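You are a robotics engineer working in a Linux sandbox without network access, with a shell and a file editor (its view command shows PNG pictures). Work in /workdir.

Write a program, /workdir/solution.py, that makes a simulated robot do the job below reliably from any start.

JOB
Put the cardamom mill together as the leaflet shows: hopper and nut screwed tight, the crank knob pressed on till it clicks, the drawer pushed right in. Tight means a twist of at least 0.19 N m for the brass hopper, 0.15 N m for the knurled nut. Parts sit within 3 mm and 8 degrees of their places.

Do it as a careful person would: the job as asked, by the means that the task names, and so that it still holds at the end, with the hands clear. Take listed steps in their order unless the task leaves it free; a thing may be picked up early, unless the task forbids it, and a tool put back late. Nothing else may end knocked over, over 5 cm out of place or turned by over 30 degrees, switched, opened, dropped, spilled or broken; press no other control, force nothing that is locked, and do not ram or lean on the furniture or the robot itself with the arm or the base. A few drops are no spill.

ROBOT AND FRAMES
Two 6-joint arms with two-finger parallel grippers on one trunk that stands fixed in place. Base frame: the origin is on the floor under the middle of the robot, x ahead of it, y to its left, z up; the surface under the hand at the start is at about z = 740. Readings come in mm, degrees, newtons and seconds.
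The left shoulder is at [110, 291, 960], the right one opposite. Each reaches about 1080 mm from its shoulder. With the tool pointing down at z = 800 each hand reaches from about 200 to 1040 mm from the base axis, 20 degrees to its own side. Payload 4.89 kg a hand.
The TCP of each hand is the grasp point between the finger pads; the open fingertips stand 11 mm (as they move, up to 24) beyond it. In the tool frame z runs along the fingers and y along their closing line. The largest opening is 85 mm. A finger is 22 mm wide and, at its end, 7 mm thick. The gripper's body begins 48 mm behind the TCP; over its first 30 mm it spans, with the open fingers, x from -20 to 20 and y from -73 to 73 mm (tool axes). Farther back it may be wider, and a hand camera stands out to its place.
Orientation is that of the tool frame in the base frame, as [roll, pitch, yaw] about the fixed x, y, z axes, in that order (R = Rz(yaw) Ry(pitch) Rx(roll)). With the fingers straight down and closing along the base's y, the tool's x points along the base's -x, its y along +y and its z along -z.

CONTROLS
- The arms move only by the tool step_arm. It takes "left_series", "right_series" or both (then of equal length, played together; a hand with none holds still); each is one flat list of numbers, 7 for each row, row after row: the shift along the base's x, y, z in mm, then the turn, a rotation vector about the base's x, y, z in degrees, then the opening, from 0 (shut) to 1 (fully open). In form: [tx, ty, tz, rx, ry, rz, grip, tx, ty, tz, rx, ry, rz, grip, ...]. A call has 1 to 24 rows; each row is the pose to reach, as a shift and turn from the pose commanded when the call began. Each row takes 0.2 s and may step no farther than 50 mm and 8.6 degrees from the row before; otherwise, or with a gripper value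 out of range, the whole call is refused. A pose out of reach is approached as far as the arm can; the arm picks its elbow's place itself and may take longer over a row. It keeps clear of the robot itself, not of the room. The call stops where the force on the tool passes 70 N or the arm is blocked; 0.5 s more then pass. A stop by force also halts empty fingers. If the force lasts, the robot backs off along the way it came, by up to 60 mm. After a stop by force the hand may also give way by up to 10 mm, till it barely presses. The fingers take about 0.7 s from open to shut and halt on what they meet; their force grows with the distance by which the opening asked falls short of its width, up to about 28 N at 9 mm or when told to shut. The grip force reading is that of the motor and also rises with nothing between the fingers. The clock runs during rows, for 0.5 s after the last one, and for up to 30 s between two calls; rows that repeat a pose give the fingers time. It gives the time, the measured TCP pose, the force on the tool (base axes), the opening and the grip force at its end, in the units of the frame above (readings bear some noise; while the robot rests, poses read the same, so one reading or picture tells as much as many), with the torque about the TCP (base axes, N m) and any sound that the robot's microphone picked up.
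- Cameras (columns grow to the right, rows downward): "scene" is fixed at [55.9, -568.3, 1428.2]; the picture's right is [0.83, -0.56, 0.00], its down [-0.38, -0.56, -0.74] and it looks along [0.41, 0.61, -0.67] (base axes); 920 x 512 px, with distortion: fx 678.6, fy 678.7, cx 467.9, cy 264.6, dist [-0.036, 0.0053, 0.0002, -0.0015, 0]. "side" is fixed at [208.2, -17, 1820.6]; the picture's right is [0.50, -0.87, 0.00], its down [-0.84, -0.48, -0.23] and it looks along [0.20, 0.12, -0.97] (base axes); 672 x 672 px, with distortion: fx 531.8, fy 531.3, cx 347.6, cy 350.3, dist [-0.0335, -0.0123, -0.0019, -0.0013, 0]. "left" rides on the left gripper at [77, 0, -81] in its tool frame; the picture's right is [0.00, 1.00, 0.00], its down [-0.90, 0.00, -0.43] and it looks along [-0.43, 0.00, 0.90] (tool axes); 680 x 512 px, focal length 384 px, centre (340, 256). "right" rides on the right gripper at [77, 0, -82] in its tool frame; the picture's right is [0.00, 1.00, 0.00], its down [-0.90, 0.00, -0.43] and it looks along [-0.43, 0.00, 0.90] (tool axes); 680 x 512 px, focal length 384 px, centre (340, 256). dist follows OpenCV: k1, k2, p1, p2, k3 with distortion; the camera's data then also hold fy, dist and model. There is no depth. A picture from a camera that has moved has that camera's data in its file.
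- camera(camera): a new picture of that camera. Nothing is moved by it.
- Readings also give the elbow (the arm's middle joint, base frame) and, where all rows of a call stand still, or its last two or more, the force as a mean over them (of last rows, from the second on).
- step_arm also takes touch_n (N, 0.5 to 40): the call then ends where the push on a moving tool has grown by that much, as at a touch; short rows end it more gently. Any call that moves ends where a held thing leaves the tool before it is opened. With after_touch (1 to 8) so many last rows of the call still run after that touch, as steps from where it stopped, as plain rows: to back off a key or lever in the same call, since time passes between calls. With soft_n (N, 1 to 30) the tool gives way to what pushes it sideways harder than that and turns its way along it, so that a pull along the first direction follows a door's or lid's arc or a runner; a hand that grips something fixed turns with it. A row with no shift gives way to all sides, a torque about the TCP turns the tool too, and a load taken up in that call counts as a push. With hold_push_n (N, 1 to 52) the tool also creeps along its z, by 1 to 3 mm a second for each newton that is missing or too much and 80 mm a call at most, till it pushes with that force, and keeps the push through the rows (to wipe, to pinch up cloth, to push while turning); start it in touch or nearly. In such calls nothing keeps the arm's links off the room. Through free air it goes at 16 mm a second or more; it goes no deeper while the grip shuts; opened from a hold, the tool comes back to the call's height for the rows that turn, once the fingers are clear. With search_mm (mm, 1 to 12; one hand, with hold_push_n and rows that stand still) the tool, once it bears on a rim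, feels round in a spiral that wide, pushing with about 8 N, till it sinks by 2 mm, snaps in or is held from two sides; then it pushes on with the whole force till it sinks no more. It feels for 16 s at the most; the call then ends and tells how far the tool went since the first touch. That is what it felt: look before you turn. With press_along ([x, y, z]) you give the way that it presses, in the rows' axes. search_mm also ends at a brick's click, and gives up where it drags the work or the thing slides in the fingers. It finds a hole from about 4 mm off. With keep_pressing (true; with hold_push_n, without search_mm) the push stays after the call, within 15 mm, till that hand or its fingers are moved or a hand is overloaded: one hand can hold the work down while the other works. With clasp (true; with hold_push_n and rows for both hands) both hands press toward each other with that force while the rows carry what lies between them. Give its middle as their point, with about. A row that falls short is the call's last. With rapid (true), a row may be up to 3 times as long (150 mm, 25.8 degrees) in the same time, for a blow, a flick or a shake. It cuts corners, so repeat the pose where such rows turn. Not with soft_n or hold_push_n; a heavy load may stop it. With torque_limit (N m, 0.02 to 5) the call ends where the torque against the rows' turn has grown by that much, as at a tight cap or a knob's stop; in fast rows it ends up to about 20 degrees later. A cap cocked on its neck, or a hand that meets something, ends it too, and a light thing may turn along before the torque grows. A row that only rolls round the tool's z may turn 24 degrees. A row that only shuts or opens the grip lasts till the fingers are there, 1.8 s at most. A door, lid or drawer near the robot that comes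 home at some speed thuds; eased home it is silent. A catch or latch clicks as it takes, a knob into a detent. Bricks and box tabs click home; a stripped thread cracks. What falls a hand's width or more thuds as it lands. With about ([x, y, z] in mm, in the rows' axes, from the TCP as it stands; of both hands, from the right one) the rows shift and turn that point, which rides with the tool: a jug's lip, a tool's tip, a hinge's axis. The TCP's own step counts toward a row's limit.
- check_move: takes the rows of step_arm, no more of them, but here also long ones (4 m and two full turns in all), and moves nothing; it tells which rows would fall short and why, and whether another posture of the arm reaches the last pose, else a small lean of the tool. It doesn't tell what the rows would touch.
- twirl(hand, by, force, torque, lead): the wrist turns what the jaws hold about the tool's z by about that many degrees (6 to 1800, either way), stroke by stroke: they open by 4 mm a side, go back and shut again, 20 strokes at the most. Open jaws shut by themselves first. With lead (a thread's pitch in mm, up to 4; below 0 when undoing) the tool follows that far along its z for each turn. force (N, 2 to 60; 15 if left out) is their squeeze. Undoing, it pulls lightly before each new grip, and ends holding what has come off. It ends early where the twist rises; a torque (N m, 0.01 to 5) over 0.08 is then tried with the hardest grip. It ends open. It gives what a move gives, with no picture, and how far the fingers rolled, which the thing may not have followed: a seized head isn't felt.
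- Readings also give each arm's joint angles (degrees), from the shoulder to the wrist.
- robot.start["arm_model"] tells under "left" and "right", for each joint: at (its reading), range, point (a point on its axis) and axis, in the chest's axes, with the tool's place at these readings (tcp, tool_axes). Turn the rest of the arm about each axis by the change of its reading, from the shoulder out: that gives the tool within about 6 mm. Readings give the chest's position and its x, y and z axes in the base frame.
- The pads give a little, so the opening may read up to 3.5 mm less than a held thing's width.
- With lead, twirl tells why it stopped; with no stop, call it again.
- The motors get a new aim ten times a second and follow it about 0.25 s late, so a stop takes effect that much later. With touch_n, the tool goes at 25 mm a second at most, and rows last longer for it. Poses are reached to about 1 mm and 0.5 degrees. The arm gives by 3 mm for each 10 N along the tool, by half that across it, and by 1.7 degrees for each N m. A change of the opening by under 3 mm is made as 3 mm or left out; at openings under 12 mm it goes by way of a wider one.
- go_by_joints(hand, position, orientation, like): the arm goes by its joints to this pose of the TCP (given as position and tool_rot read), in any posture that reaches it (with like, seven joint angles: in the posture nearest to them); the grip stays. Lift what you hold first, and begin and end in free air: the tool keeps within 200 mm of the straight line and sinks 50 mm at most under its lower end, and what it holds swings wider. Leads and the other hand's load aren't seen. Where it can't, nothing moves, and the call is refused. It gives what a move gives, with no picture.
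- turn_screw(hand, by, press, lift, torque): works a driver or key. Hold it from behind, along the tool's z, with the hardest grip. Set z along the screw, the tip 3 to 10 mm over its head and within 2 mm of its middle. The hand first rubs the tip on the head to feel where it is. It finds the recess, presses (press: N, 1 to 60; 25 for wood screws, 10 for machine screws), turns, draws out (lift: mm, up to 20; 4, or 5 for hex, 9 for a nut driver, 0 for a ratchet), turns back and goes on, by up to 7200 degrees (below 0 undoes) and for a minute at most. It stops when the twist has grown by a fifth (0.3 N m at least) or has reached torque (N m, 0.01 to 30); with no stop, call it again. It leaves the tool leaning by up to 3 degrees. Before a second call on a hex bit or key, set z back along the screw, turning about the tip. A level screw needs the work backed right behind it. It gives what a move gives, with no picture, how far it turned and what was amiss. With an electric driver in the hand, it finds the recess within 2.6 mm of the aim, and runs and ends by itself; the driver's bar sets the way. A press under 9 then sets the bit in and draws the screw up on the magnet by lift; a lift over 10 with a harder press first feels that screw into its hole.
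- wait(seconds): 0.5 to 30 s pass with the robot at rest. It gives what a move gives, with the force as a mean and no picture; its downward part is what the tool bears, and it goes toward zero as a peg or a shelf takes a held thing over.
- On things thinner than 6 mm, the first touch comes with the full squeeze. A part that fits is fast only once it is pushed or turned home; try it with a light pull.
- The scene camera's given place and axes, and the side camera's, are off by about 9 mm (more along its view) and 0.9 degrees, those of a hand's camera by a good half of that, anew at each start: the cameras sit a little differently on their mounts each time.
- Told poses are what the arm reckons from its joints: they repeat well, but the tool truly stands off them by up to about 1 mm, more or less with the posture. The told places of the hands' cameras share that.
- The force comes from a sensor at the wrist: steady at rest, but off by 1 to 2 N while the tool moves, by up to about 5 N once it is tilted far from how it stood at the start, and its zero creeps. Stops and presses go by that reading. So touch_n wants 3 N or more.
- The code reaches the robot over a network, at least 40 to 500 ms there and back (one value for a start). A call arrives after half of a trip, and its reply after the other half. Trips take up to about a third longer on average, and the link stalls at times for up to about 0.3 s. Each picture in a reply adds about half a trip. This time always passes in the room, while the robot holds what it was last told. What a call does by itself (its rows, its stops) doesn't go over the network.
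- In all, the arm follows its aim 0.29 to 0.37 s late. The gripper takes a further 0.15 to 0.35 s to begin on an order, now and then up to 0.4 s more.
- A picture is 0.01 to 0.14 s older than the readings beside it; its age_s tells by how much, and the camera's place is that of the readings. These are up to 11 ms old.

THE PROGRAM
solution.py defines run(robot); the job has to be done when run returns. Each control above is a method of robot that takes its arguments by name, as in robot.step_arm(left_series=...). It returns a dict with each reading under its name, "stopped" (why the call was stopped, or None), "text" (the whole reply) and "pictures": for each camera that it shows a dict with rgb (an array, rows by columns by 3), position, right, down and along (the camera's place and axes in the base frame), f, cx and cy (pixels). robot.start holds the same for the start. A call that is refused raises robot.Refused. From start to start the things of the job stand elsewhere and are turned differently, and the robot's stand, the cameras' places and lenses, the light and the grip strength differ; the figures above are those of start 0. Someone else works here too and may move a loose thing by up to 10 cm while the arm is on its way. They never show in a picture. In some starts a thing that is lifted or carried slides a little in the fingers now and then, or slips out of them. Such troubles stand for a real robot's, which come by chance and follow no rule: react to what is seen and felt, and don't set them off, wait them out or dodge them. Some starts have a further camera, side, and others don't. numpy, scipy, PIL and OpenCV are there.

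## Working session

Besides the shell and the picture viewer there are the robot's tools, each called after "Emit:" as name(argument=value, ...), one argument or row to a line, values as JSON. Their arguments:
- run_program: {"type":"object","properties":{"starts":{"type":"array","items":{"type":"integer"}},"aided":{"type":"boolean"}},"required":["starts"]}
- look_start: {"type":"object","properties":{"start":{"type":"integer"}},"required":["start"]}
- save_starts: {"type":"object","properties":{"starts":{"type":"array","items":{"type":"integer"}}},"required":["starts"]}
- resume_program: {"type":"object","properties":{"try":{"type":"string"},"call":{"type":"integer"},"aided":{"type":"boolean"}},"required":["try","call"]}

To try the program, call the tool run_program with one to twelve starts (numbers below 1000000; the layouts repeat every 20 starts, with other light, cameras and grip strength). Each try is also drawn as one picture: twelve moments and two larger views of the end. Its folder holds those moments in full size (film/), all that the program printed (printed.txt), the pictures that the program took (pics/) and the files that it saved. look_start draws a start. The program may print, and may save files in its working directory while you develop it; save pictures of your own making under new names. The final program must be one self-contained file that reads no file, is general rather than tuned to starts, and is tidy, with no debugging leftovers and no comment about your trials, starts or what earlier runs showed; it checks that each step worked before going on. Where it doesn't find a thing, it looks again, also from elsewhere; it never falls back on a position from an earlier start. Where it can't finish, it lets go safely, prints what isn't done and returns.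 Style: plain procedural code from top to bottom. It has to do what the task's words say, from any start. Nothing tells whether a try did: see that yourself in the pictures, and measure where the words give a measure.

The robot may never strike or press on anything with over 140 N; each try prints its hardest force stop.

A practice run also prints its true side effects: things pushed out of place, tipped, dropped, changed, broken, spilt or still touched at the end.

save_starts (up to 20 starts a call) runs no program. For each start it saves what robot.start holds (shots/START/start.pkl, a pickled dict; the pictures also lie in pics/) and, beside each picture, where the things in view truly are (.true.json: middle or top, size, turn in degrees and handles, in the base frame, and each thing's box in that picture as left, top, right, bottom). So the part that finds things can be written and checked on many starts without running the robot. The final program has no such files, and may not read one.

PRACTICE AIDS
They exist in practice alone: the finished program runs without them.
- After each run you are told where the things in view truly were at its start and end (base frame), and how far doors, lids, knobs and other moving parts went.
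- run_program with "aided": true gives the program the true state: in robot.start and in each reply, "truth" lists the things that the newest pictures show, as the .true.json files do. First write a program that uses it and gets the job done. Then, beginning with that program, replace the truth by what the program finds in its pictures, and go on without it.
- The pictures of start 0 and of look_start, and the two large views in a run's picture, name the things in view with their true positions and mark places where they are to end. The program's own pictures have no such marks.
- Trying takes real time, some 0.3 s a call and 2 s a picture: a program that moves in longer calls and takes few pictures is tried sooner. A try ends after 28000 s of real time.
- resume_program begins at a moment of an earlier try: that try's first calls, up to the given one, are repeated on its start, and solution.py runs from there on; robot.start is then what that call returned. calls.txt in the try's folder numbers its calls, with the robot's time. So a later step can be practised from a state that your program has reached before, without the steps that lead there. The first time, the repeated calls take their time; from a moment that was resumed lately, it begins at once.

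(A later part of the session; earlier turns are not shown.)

Emit:
run_program(
  starts=[199,195,183,184,187,188,190,193,194,197],
)

```text
start 199: the program ran to its end; ended at 1212 s after 472 calls; force stops 0; side effects: none; picture: runs/036_start199/film.png
truly, at the start (base frame, mm): mill cabinet middle [759.0, -30.0, 783.0], turned 9.0 degrees; mill shaft middle [843.0, -188.0, 815.0], turned -93.0 degrees; cone burr middle [802.0, -361.0, 753.0], turned -112.0 degrees; ring burr middle [830.0, 194.0, 761.0], turned 113.0 degrees; bearing ring middle [543.0, 140.0, 755.0], turned 155.0 degrees; hopper lid middle [686.0, 389.0, 745.0], turned 94.0 degrees; crank arm middle [619.0, -361.0, 752.0], turned -22.0 degrees; thick washer middle [693.0, -181.0, 760.0], turned -93.0 degrees; mill drawer middle [662.0, 195.0, 767.0], turned -106.0 degrees; brass hopper middle [810.0, 308.0, 779.0], turned -44.0 degrees; knurled nut middle [738.0, -172.0, 757.0], turned -73.0 degrees; crank knob middle [800.0, -301.0, 763.0], turned -95.0 degrees; bamboo board middle [695.0, 232.0, 745.0], turned -92.0 degrees; draining board middle [731.0, -225.0, 753.0], turned -93.0 degrees
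truly, at the end (base frame, mm): mill cabinet middle [760.0, -30.0, 783.0], turned 1.0 degrees; mill shaft middle [761.0, -30.0, 861.0], turned -96.0 degrees; cone burr middle [760.0, -30.0, 829.0], turned 151.0 degrees; ring burr middle [759.0, -29.0, 827.0], turned -179.0 degrees; bearing ring middle [760.0, -30.0, 875.0], turned 178.0 degrees; hopper lid middle [761.0, -30.0, 887.0], turned 95.0 degrees; crank arm middle [796.0, -29.0, 911.0], turned 1.0 degrees; thick washer middle [762.0, -29.0, 914.0], turned -139.0 degrees; mill drawer middle [759.0, -45.0, 771.0], turned 1.0 degrees; brass hopper middle [760.0, -30.0, 845.0], turned 7.0 degrees; knurled nut middle [762.0, -29.0, 923.0], turned -102.0 degrees; crank knob middle [832.0, -28.0, 922.0], turned 158.0 degrees
bearing ring: the bearing ring slipped out
The mill is put together.

start 195: the program ran to its end; ended at 1123 s after 483 calls; force stops 0; side effects: none; picture: runs/036_start195/film.png
truly, at the start (base frame, mm): mill cabinet middle [504.0, 84.0, 783.0], turned -129.0 degrees; mill shaft middle [568.0, -92.0, 815.0], turned -89.0 degrees; cone burr middle [598.0, -201.0, 763.0], turned 90.0 degrees; ring burr middle [549.0, 340.0, 761.0], turned 73.0 degrees; bearing ring middle [397.0, 265.0, 757.0], turned 92.0 degrees; hopper lid middle [466.0, 436.0, 753.0], turned -151.0 degrees; crank arm middle [349.0, -177.0, 770.0], turned 102.0 degrees; thick washer middle [418.0, -95.0, 760.0], turned -89.0 degrees; mill drawer middle [320.0, 420.0, 767.0], turned -145.0 degrees; brass hopper middle [566.0, 476.0, 769.0], turned 144.0 degrees; knurled nut middle [493.0, -94.0, 757.0], turned 91.0 degrees; crank knob middle [495.0, -178.0, 767.0], turned 91.0 degrees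; bamboo board middle [455.0, 335.0, 745.0], turned -90.0 degrees; leaflet middle [798.0, 63.0, 873.0], turned -97.0 degrees; draining board middle [459.0, -136.0, 753.0], turned -89.0 degrees
truly, at the end (base frame, mm): mill cabinet middle [504.0, 84.0, 783.0], turned -137.0 degrees; mill shaft middle [503.0, 83.0, 861.0], turned 127.0 degrees; cone burr middle [504.0, 83.0, 829.0], turned -114.0 degrees; ring burr middle [504.0, 84.0, 827.0], turned 43.0 degrees; bearing ring middle [504.0, 83.0, 875.0], turned -146.0 degrees; hopper lid middle [503.0, 82.0, 887.0], turned 128.0 degrees; crank arm middle [477.0, 59.0, 911.0], turned -136.0 degrees; thick washer middle [502.0, 82.0, 914.0], turned 75.0 degrees; mill drawer middle [495.0, 95.0, 771.0], turned -137.0 degrees; brass hopper middle [504.0, 84.0, 845.0], turned -170.0 degrees; knurled nut middle [502.0, 82.0, 923.0], turned -74.0 degrees; crank knob middle [451.0, 34.0, 921.0], turned 174.0 degrees
The mill is put together.

start 183: the program ran to its end; ended at 1083 s after 479 calls; force stops 0; side effects: none; picture: runs/036_start183/film.png
truly, at the start (base frame, mm): mill cabinet middle [677.0, -21.0, 783.0], turned 67.0 degrees; mill shaft middle [715.0, -183.0, 815.0], turned -90.0 degrees; cone burr middle [705.0, -352.0, 753.0], turned 105.0 degrees; ring burr middle [714.0, 188.0, 761.0], turned -88.0 degrees; bearing ring middle [642.0, 213.0, 757.0], turned 7.0 degrees; hopper lid middle [607.0, 314.0, 755.0], turned -13.0 degrees; crank arm middle [515.0, -324.0, 752.0], turned 1.0 degrees; thick washer middle [565.0, -183.0, 760.0], turned -90.0 degrees; mill drawer middle [487.0, 222.0, 767.0], turned 151.0 degrees; brass hopper middle [712.0, 281.0, 779.0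], turned 92.0 degrees; knurled nut middle [566.0, -251.0, 757.0], turned -50.0 degrees; crank knob middle [643.0, -321.0, 758.0], turned -86.0 degrees; draining board middle [605.0, -225.0, 753.0], turned -90.0 degrees; bamboo board middle [608.0, 233.0, 745.0], turned -88.0 degrees
truly, at the end (base frame, mm): mill cabinet middle [641.0, -6.0, 783.0], turned 46.0 degrees; mill shaft middle [642.0, -6.0, 861.0], turned 38.0 degrees; cone burr middle [642.0, -6.0, 829.0], turned 106.0 degrees; ring burr middle [641.0, -6.0, 827.0], turned -134.0 degrees; bearing ring middle [642.0, -6.0, 875.0], turned 51.0 degrees; hopper lid middle [642.0, -7.0, 887.0], turned 44.0 degrees; crank arm middle [666.0, 18.0, 912.0], turned 45.0 degrees; thick washer middle [642.0, -6.0, 914.0], turned -101.0 degrees; mill drawer middle [652.0, -16.0, 771.0], turned 45.0 degrees; brass hopper middle [641.0, -6.0, 845.0], turned 146.0 degrees; knurled nut middle [642.0, -6.0, 923.0], turned -46.0 degrees; crank knob middle [692.0, 44.0, 923.0], turned -157.0 degrees
The mill is put together.

start 184: the program ran to its end; ended at 1300 s after 610 calls; force stops 0; side effects: none; picture: runs/036_start184/film.png
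truly, at the start (base frame, mm): mill cabinet middle [493.0, -4.0, 783.0], turned -161.0 degrees; mill shaft middle [515.0, -183.0, 815.0], turned -90.0 degrees; cone burr middle [366.0, -332.0, 753.0], turned 6.0 degrees; ring burr middle [562.0, 168.0, 759.0], turned -155.0 degrees; bearing ring middle [442.0, 183.0, 757.0], turned -59.0 degrees; hopper lid middle [383.0, 308.0, 755.0], turned 110.0 degrees; crank arm middle [312.0, -286.0, 762.0], turned -106.0 degrees; thick washer middle [365.0, -183.0, 760.0], turned -90.0 degrees; mill drawer middle [267.0, 148.0, 767.0], turned -94.0 degrees; brass hopper middle [519.0, 258.0, 779.0], turned 83.0 degrees; knurled nut middle [434.0, -215.0, 757.0], turned -172.0 degrees; crank knob middle [476.0, -323.0, 757.0], turned -85.0 degrees; leaflet middle [742.0, -5.0, 873.0], turned -96.0 degrees; draining board middle [405.0, -225.0, 753.0], turned -90.0 degrees; bamboo board middle [410.0, 225.0, 745.0], turned -97.0 degrees
truly, at the end (base frame, mm): mill cabinet middle [493.0, -4.0, 783.0], turned -164.0 degrees; mill shaft middle [492.0, -5.0, 861.0], turned -171.0 degrees; cone burr middle [493.0, -5.0, 829.0], turned 123.0 degrees; ring burr middle [493.0, -4.0, 827.0], turned -164.0 degrees; bearing ring middle [493.0, -5.0, 875.0], turned 20.0 degrees; hopper lid middle [492.0, -5.0, 887.0], turned 114.0 degrees; crank arm middle [459.0, -15.0, 911.0], turned -164.0 degrees; thick washer middle [491.0, -5.0, 914.0], turned 50.0 degrees; mill drawer middle [488.0, 10.0, 771.0], turned -164.0 degrees; brass hopper middle [493.0, -4.0, 845.0], turned 147.0 degrees; knurled nut middle [491.0, -5.0, 923.0], turned 16.0 degrees; crank knob middle [424.0, -25.0, 922.0], turned -3.0 degrees
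cone burr: the cone burr isn't where it was
crank: the crank slipped out
knob: the knob slipped out
The mill is put together.

start 187: the program ran to its end; ended at 927 s after 432 calls; force stops 0; side effects: none; picture: runs/036_start187/film.png
truly, at the start (base frame, mm): mill cabinet middle [570.0, 8.0, 783.0], turned -117.0 degrees; mill shaft middle [615.0, -183.0, 815.0], turned -90.0 degrees; cone burr middle [639.0, -278.0, 763.0], turned -95.0 degrees; ring burr middle [671.0, 280.0, 751.0], turned 44.0 degrees; bearing ring middle [490.0, 189.0, 757.0], turned -100.0 degrees; hopper lid middle [477.0, 398.0, 745.0], turned 104.0 degrees; crank arm middle [460.0, -344.0, 752.0], turned 10.0 degrees; thick washer middle [465.0, -183.0, 760.0], turned -90.0 degrees; mill drawer middle [364.0, 229.0, 767.0], turned -147.0 degrees; brass hopper middle [590.0, 266.0, 779.0], turned 80.0 degrees; knurled nut middle [556.0, -217.0, 757.0], turned 79.0 degrees; crank knob middle [506.0, -273.0, 763.0], turned -58.0 degrees; leaflet middle [845.0, -83.0, 873.0], turned -71.0 degrees; draining board middle [505.0, -225.0, 753.0], turned -90.0 degrees; bamboo board middle [479.0, 240.0, 745.0], turned -100.0 degrees
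truly, at the end (base frame, mm): mill cabinet middle [571.0, 9.0, 783.0], turned -125.0 degrees; mill shaft middle [571.0, 8.0, 861.0], turned -132.0 degrees; cone burr middle [571.0, 9.0, 829.0], turned 56.0 degrees; ring burr middle [572.0, 9.0, 827.0], turned 56.0 degrees; bearing ring middle [572.0, 9.0, 875.0], turned -126.0 degrees; hopper lid middle [572.0, 9.0, 887.0], turned 148.0 degrees; crank arm middle [552.0, -20.0, 912.0], turned -125.0 degrees; thick washer middle [570.0, 8.0, 914.0], turned 104.0 degrees; mill drawer middle [559.0, 18.0, 771.0], turned -125.0 degrees; brass hopper middle [571.0, 9.0, 845.0], turned 138.0 degrees; knurled nut middle [571.0, 8.0, 923.0], turned -68.0 degrees; crank knob middle [531.0, -50.0, 923.0], turned 110.0 degrees
The mill is put together.

start 188: the program ran to its end; ended at 1125 s after 467 calls; force stops 0; side effects: none; picture: runs/036_start188/film.png
truly, at the start (base frame, mm): mill cabinet middle [522.0, 62.0, 783.0], turned -6.0 degrees; mill shaft middle [515.0, -83.0, 815.0], turned -90.0 degrees; cone burr middle [473.0, -246.0, 753.0], turned -47.0 degrees; ring burr middle [563.0, 456.0, 751.0], turned -167.0 degrees; bearing ring middle [273.0, 345.0, 757.0], turned -97.0 degrees; hopper lid middle [465.0, 505.0, 745.0], turned -48.0 degrees; crank arm middle [556.0, -224.0, 752.0], turned 0.0 degrees; thick washer middle [365.0, -83.0, 760.0], turned -90.0 degrees; mill drawer middle [305.0, 231.0, 766.0], turned -161.0 degrees; brass hopper middle [510.0, 380.0, 779.0], turned 90.0 degrees; knurled nut middle [403.0, -155.0, 757.0], turned 10.0 degrees; crank knob middle [395.0, -244.0, 753.0], turned 140.0 degrees; leaflet middle [742.0, 45.0, 873.0], turned -95.0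 degrees; draining board middle [405.0, -125.0, 753.0], turned -90.0 degrees; bamboo board middle [405.0, 335.0, 745.0], turned -90.0 degrees
truly, at the end (base frame, mm): mill cabinet middle [525.0, 81.0, 783.0], turned -25.0 degrees; mill shaft middle [526.0, 81.0, 861.0], turned -123.0 degrees; cone burr middle [525.0, 81.0, 829.0], turned -118.0 degrees; ring burr middle [525.0, 81.0, 827.0], turned 155.0 degrees; bearing ring middle [525.0, 81.0, 875.0], turned 158.0 degrees; hopper lid middle [525.0, 81.0, 887.0], turned -24.0 degrees; crank arm middle [557.0, 66.0, 911.0], turned -26.0 degrees; thick washer middle [527.0, 81.0, 914.0], turned -175.0 degrees; mill drawer middle [518.0, 68.0, 771.0], turned -25.0 degrees; brass hopper middle [525.0, 81.0, 845.0], turned 134.0 degrees; knurled nut middle [527.0, 80.0, 923.0], turned -47.0 degrees; crank knob middle [590.0, 50.0, 922.0], turned 137.0 degrees
The mill is put together.

start 190: the program ran to its end; ended at 1071 s after 478 calls; force stops 0; side effects: none; picture: runs/036_start190/film.png
truly, at the start (base frame, mm): mill cabinet middle [515.0, 33.0, 783.0], turned 3.0 degrees; mill shaft middle [531.0, -140.0, 815.0], turned -93.0 degrees; cone burr middle [349.0, -272.0, 758.0], turned -28.0 degrees; ring burr middle [590.0, 362.0, 751.0], turned -83.0 degrees; bearing ring middle [437.0, 219.0, 757.0], turned -20.0 degrees; hopper lid middle [410.0, 453.0, 745.0], turned 29.0 degrees; crank arm middle [560.0, -277.0, 752.0], turned 15.0 degrees; thick washer middle [381.0, -133.0, 760.0], turned -93.0 degrees; mill drawer middle [275.0, 222.0, 767.0], turned -166.0 degrees; brass hopper middle [482.0, 308.0, 779.0], turned -165.0 degrees; knurled nut middle [427.0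, -173.0, 757.0], turned 173.0 degrees; crank knob middle [439.0, -331.0, 753.0], turned 110.0 degrees; leaflet middle [754.0, 69.0, 873.0], turned -83.0 degrees; draining board middle [419.0, -177.0, 753.0], turned -93.0 degrees; bamboo board middle [405.0, 285.0, 745.0], turned -90.0 degrees
truly, at the end (base frame, mm): mill cabinet middle [515.0, 34.0, 783.0], turned -13.0 degrees; mill shaft middle [516.0, 34.0, 861.0], turned 161.0 degrees; cone burr middle [515.0, 34.0, 829.0], turned 48.0 degrees; ring burr middle [514.0, 34.0, 827.0], turned -12.0 degrees; bearing ring middle [516.0, 35.0, 875.0], turned -9.0 degrees; hopper lid middle [516.0, 34.0, 887.0], turned 61.0 degrees; crank arm middle [550.0, 27.0, 911.0], turned -12.0 degrees; thick washer middle [518.0, 34.0, 914.0], turned -139.0 degrees; mill drawer middle [511.0, 20.0, 771.0], turned -13.0 degrees; brass hopper middle [515.0, 34.0, 845.0], turned -123.0 degrees; knurled nut middle [517.0, 34.0, 923.0], turned 134.0 degrees; crank knob middle [586.0, 19.0, 922.0], turned 34.0 degrees
drawer: the drawer isn't where it was
The mill is put together.

start 193: the program ran to its end; ended at 1071 s after 502 calls; force stops 0; side effects: none; picture: runs/036_start193/film.png
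truly, at the start (base frame, mm): mill cabinet middle [618.0, 28.0, 783.0], turned -170.0 degrees; mill shaft middle [615.0, -133.0, 815.0], turned -90.0 degrees; cone burr middle [499.0, -280.0, 753.0], turned -16.0 degrees; ring burr middle [666.0, 228.0, 757.0], turned 115.0 degrees; bearing ring middle [540.0, 262.0, 757.0], turned 15.0 degrees; hopper lid middle [494.0, 345.0, 755.0], turned 171.0 degrees; crank arm middle [386.0, -263.0, 762.0], turned -33.0 degrees; thick washer middle [465.0, -133.0, 760.0], turned -90.0 degrees; mill drawer middle [391.0, 285.0, 767.0], turned -166.0 degrees; brass hopper middle [576.0, 376.0, 776.0], turned -77.0 degrees; knurled nut middle [541.0, -167.0, 757.0], turned -107.0 degrees; crank knob middle [549.0, -230.0, 763.0], turned -92.0 degrees; draining board middle [505.0, -175.0, 753.0], turned -90.0 degrees; bamboo board middle [506.0, 270.0, 745.0], turned -93.0 degrees; leaflet middle [838.0, 138.0, 873.0], turned -88.0 degrees
truly, at the end (base frame, mm): mill cabinet middle [553.0, 39.0, 783.0], turned -179.0 degrees; mill shaft middle [552.0, 39.0, 861.0], turned 174.0 degrees; cone burr middle [553.0, 39.0, 829.0], turned 110.0 degrees; ring burr middle [553.0, 39.0, 827.0], turned -179.0 degrees; bearing ring middle [553.0, 39.0, 875.0], turned 1.0 degrees; hopper lid middle [553.0, 39.0, 887.0], turned 143.0 degrees; crank arm middle [518.0, 39.0, 911.0], turned -179.0 degrees; thick washer middle [551.0, 39.0, 914.0], turned 33.0 degrees; mill drawer middle [553.0, 54.0, 771.0], turned -179.0 degrees; brass hopper middle [553.0, 39.0, 845.0], turned -49.0 degrees; knurled nut middle [551.0, 39.0, 923.0], turned 50.0 degrees; crank knob middle [481.0, 38.0, 922.0], turned -5.0 degrees
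cabinet: the cabinet isn't where it was
The mill is put together.

start 194: the program ran to its end; ended at 1117 s after 518 calls; force stops 0; side effects: none; picture: runs/036_start194/film.png
truly, at the start (base frame, mm): mill cabinet middle [511.0, 4.0, 783.0], turned -84.0 degrees; mill shaft middle [565.0, -183.0, 815.0], turned -90.0 degrees; cone burr middle [489.0, -344.0, 751.0], turned 169.0 degrees; ring burr middle [622.0, 329.0, 756.0], turned -138.0 degrees; bearing ring middle [339.0, 138.0, 757.0], turned -154.0 degrees; hopper lid middle [417.0, 407.0, 745.0], turned 69.0 degrees; crank arm middle [407.0, -328.0, 752.0], turned 175.0 degrees; thick washer middle [415.0, -183.0, 760.0], turned -90.0 degrees; mill drawer middle [477.0, 178.0, 767.0], turned 15.0 degrees; brass hopper middle [513.0, 293.0, 779.0], turned 135.0 degrees; knurled nut middle [490.0, -183.0, 757.0], turned 90.0 degrees; crank knob middle [490.0, -267.0, 767.0], turned 90.0 degrees; leaflet middle [739.0, -55.0, 873.0], turned -89.0 degrees; draining board middle [455.0, -225.0, 753.0], turned -90.0 degrees; bamboo board middle [456.0, 224.0, 745.0], turned -87.0 degrees
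truly, at the end (base frame, mm): mill cabinet middle [511.0, 3.0, 783.0], turned -92.0 degrees; mill shaft middle [511.0, 2.0, 861.0], turned 81.0 degrees; cone burr middle [511.0, 3.0, 829.0], turned -39.0 degrees; ring burr middle [511.0, 4.0, 827.0], turned 87.0 degrees; bearing ring middle [511.0, 3.0, 875.0], turned -73.0 degrees; hopper lid middle [511.0, 2.0, 887.0], turned 102.0 degrees; crank arm middle [510.0, -33.0, 911.0], turned -92.0 degrees; thick washer middle [512.0, 1.0, 914.0], turned 136.0 degrees; mill drawer middle [496.0, 4.0, 771.0], turned -92.0 degrees; brass hopper middle [511.0, 3.0, 845.0], turned -178.0 degrees; knurled nut middle [511.0, 1.0, 923.0], turned -44.0 degrees; crank knob middle [509.0, -69.0, 922.0], turned -143.0 degrees
The mill is put together.

start 197: the program ran to its end; ended at 1080 s after 505 calls; force stops 0; side effects: none; picture: runs/036_start197/film.png
truly, at the start (base frame, mm): mill cabinet middle [488.0, -53.0, 783.0], turned -104.0 degrees; mill shaft middle [505.0, -245.0, 815.0], turned -91.0 degrees; cone burr middle [578.0, -332.0, 753.0], turned -116.0 degrees; ring burr middle [566.0, 147.0, 757.0], turned -97.0 degrees; bearing ring middle [425.0, 137.0, 757.0], turned -90.0 degrees; hopper lid middle [414.0, 300.0, 751.0], turned -60.0 degrees; crank arm middle [486.0, -413.0, 752.0], turned -21.0 degrees; thick washer middle [355.0, -242.0, 760.0], turned -91.0 degrees; mill drawer middle [280.0, 189.0, 767.0], turned 47.0 degrees; brass hopper middle [515.0, 311.0, 774.0], turned 164.0 degrees; knurled nut middle [403.0, -272.0, 757.0], turned -162.0 degrees; crank knob middle [364.0, -338.0, 763.0], turned -20.0 degrees; leaflet middle [754.0, -78.0, 873.0], turned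 -81.0 degrees; draining board middle [394.0, -285.0, 753.0], turned -91.0 degrees; bamboo board middle [405.0, 185.0, 745.0], turned -90.0 degrees
truly, at the end (base frame, mm): mill cabinet middle [489.0, -53.0, 783.0], turned -112.0 degrees; mill shaft middle [489.0, -53.0, 861.0], turned 150.0 degrees; cone burr middle [489.0, -53.0, 829.0], turned 81.0 degrees; ring burr middle [488.0, -53.0, 827.0], turned -110.0 degrees; bearing ring middle [489.0, -53.0, 875.0], turned -100.0 degrees; hopper lid middle [489.0, -53.0, 887.0], turned -44.0 degrees; crank arm middle [475.0, -85.0, 912.0], turned -113.0 degrees; thick washer middle [489.0, -54.0, 914.0], turned 99.0 degrees; mill drawer middle [475.0, -47.0, 771.0], turned -112.0 degrees; brass hopper middle [489.0, -53.0, 845.0], turned -159.0 degrees; knurled nut middle [489.0, -54.0, 923.0], turned 36.0 degrees; crank knob middle [461.0, -118.0, 923.0], turned -141.0 degrees
crank: the crank isn't where it was
The mill is put together.
```

```bash
cd /workdir; ls runs/036_start190 | grep -v "^v[0-9]" ; ls runs/036_start190/film | head -20; for d in runs/036*; do echo $d $(grep "crank off" $d/log.txt | sed 's/.*off by//' | tr '\n' ';') $(grep "inspect washer\|inspect nut" $d/log.txt | sed 's/.*inspect//;s/yaw.*//' | tr '\n' ';'); done; grep -h leaflet runs/036*/log.txt | cut -c1-110
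```

```text
calls.txt
film
film.png
log.txt
pics
printed.txt
solution.py
00_0s.png
01_27s.png
02_69s.png
03_130s.png
04_170s.png
05_219s.png
06_291s.png
07_403s.png
08_501s.png
09_652s.png
10_898s.png
11_1071s.png
runs/036_start183 -35.1 [-10.55 41.72]; 0.3 [ 1.1 -0.35]; 0.3 [ 0.89 -0.31]; washer [ 1.42 0.39 172.77] ; nut [ 1.37 0.9 175.96] ;
runs/036_start184 110.6 [-95.61 -67.98]; 1.8 [ 1.91 -2.21]; 0.4 [ 1.4 -0.44]; 0.8 [ 1.98 -1.02]; 0.2 [ 1.74 -0.19]; washer [ -1.47 -1.43 172.57] ; nut [ -0.67 -1.64 175.84] ;
runs/036_start187 171.5 [-141.07 -10.62]; 1.3 [ 0.44 -1.64]; 0.3 [ 0.46 -0.42]; 0.2 [ 0.54 -0.3 ]; washer [ -1.62 0.9 172.76] ; nut [ -2.39 -0.39 175.81] ;
runs/036_start188 -105.4 [-89.24 69.68]; -0.9 [2. 1.09]; -0.3 [1.33 0.42]; -1.1 [1.63 1.39]; 0.3 [ 1.87 -0.34]; washer [ 0. 1.6 172.15] ; nut [ -1.18 1.15 176.73] ;
runs/036_start190 -86.9 [-66.07 72.16]; 0.3 [ 1.37 -0.36]; -0.5 [1.39 0.56]; washer [ 0.58 0.74 173.97] ; nut [ -0.64 2.14 177.11] ;
runs/036_start193 95.3 [-76.64 -71.76]; 0.9 [ 1.54 -1.08]; 0.1 [ 2.19 -0.11]; 0.3 [ 2.58 -0.38]; 0.2 [ 2.41 -0.21]; 0.1 [ 2.14 -0.16]; washer [ 0.01 -1.51 173.5 ] ; nut [ -0.08 -2.01 176.13] ;
runs/036_start194 -171.3 [-140.77 10.84]; 1.2 [ 2.08 -1.54]; -0.7 [1.92 0.83]; 0.5 [ 2.2 -0.64]; 0.6 [ 1.9 -0.71]; -1.0 [1.84 1.22]; 0.8 [ 2.18 -1.05]; -0.6 [2.09 0.76]; washer [ -0.82 1.03 172.48] ; nut [ -0.58 -0.97 174.79] ;
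runs/036_start195 141.2 [-126.6 -45.53]; -7.2 [0.21 8.89]; -0.6 [3.05 0.71]; 0.6 [ 2.35 -0.8 ]; 1.2 [ 0.02 -1.48]; -0.4 [-0.49 0.53]; washer [ -3.12 -0.59 172.18] ; nut [ -1.17 -3.09 175.61] ;
runs/036_start197 165.8 [-140.97 -17.95]; 0.9 [-0.2 -1.08]; 1.0 [-0.23 -1.17]; washer [ -1.02 0.02 172.43] ; nut [ -1.3 -1.5 176.2] ;
runs/036_start199 -81.4 [-59.26 71.27]; -0.0 [1.87 0.01]; -0.3 [1.96 0.35]; washer [ 1.01 2.14 172.61] ; nut [ -0.18 2.98 175.97] ;
[74 v15 c20] leaflet 1344 [849.55  59.31 740.  ] yaw -102.3 tilt [0. 0.] 0.5797127473326888 (np.float64(-224.7
[70 v15 c20] leaflet 2682 [647.9   49.37 740.  ] yaw -95.9 tilt [0. 0.] 0.5762788106632083 (np.float64(-178.90
[69 v15 c20] leaflet 1532 [728.95 -50.28 740.  ] yaw -71.2 tilt [0. 0.] 0.578059668277419 (np.float64(-167.213
[82 v15 c20] leaflet 2970 [644.69  77.34 740.  ] yaw -95.5 tilt [0. 0.] 0.5811271285634753 (np.float64(-203.72
[73 v15 c20] leaflet 2950 [654.04  55.94 740.  ] yaw -82.9 tilt [0. 0.] 0.5833770059754321 (np.float64(-226.92
[72 v15 c20] leaflet 2716 [738.21 153.5  740.  ] yaw -88.5 tilt [0. 0.] 0.5759535425429029 (np.float64(-197.07
[73 v15 c20] leaflet 2310 [639.11  -9.81 740.  ] yaw -89.4 tilt [0. 0.] 0.5758513158394902 (np.float64(-180.14
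[80 v15 c20] leaflet 3217 [700.52  79.35 740.  ] yaw -96.6 tilt [0. 0.] 0.5675707350888539 (np.float64(-222.24
[72 v15 c20] leaflet 1544 [646.14 -34.91 740.  ] yaw -80.8 tilt [0. 0.] 0.5753738841788397 (np.float64(-168.37
[85 v15 c20] leaflet 1069 [949.54   9.85 740.  ] yaw -90.0 tilt [0. 0.] 0.5797396828217842 (np.float64(-201.64
```

View /workdir/runs/036_start190/film.png

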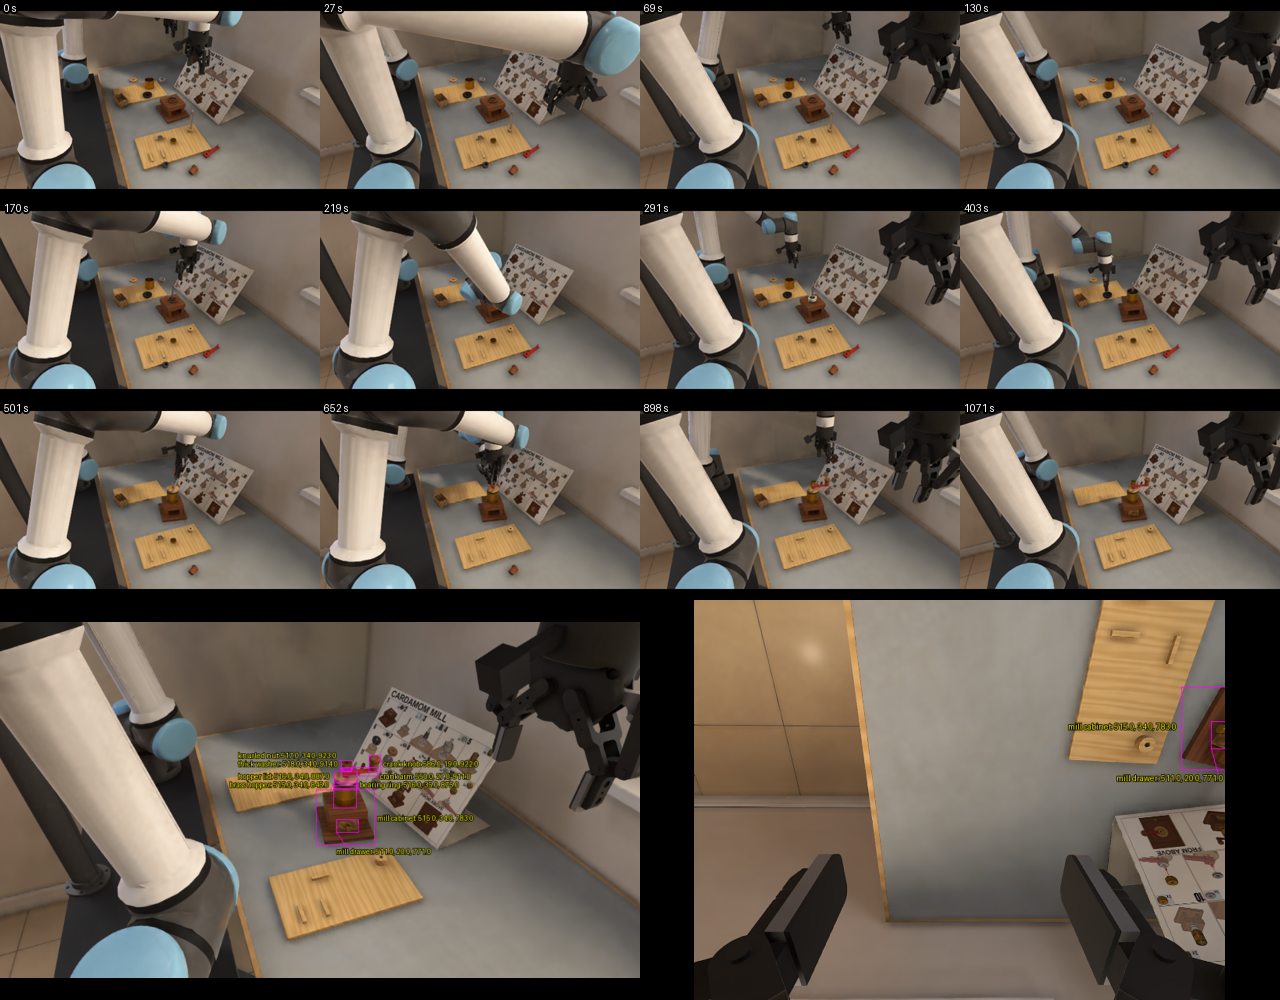

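```bash
cd /workdir; python3 sumlog.py runs/036_start* | cut -c1-230 | grep -v "^$" | grep ">.*>\|TROUBLE\|stopped\|y-.*y-\|h\.[0-4]\|c\.[0-4]" | cut -c1-200 | head -40
```

```text
  868 v78 knob: c.82 R c.88 h.54/.64 z184.7 >183.9 z185.0 >184.7 z184.7 >184.4 z184.6 >184.3 z184.9 >184.6 z183.7 >169.6 {step_arm None ['heard: snap']} far0.2(.77) 
  163 v23 cone: c.58 R c.10 
  234 v38 cone: c.60 R c.63 h.39/.62 z101.8 far0.8(.69) 
  532 v68 crank: c.71 R c.70 {step_arm stopped in row 12 (right hand): the held thing left the tool; the commanded pose is now the measured one []} 
  983 v105 knob: c.79 R(stage) c.78 {step_arm stopped in row 24 (right hand): the held thing left the tool; the commanded pose is now the measured one []} 
  166 v23 cone: c.60 R c.68 h.39/.60 z100.0 far0.5(.60) 
  776 v72 knob: c.79 R c.83 h.80/.84 z184.5 >184.4 z184.1 >184.1 z184.3 >184.1 z184.6 >184.5 z184.3 >184.3 z184.3 >184.2 z182.2 >167.3 {step_arm None ['heard: snap']} far0.5(.71) 
  899 v83 drawer: c.11 
  242 v37 cone: c.68 R c.70 h.47/.73 z101.3 far0.5(.63) 
  956 v100 drawer: c.64 L c.68 h.72/.73 y-77.38 y-54.26 far0.7(.51) 
  509 v56 crank: c.63 R c.73 h.48/.62 z159.9 far0.9(.70) 
  828 v75 knob: c.80 R c.86 h.69/.74 z183.3 >181.1 >172.0 >171.6 {step_arm None ['heard: snap']} far-0.3(.61) 
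  176 v23 cone: c.60 R c.59 h.37/.58 z101.1 far1.0(.60) 
  455 v53 crank: c.75 R c.11 
  844 v87 knob: c.84 L c.87 h.75/.85 z177.0 >176.7 z177.1 >176.8 z177.5 >177.3 z176.7 >176.5 z177.8 >177.5 z177.0 >176.2 z177.9 >177.6 z178.0 >177.9 z178.0 >176.5 >176.0 z177.8 >177.3 h.81/.85 z185.8 
  434 v41 bearing: c.64 L c.65 {step_arm stopped in row 5 (left hand): the held thing left the tool; the commanded pose is now the measured one []} 
```

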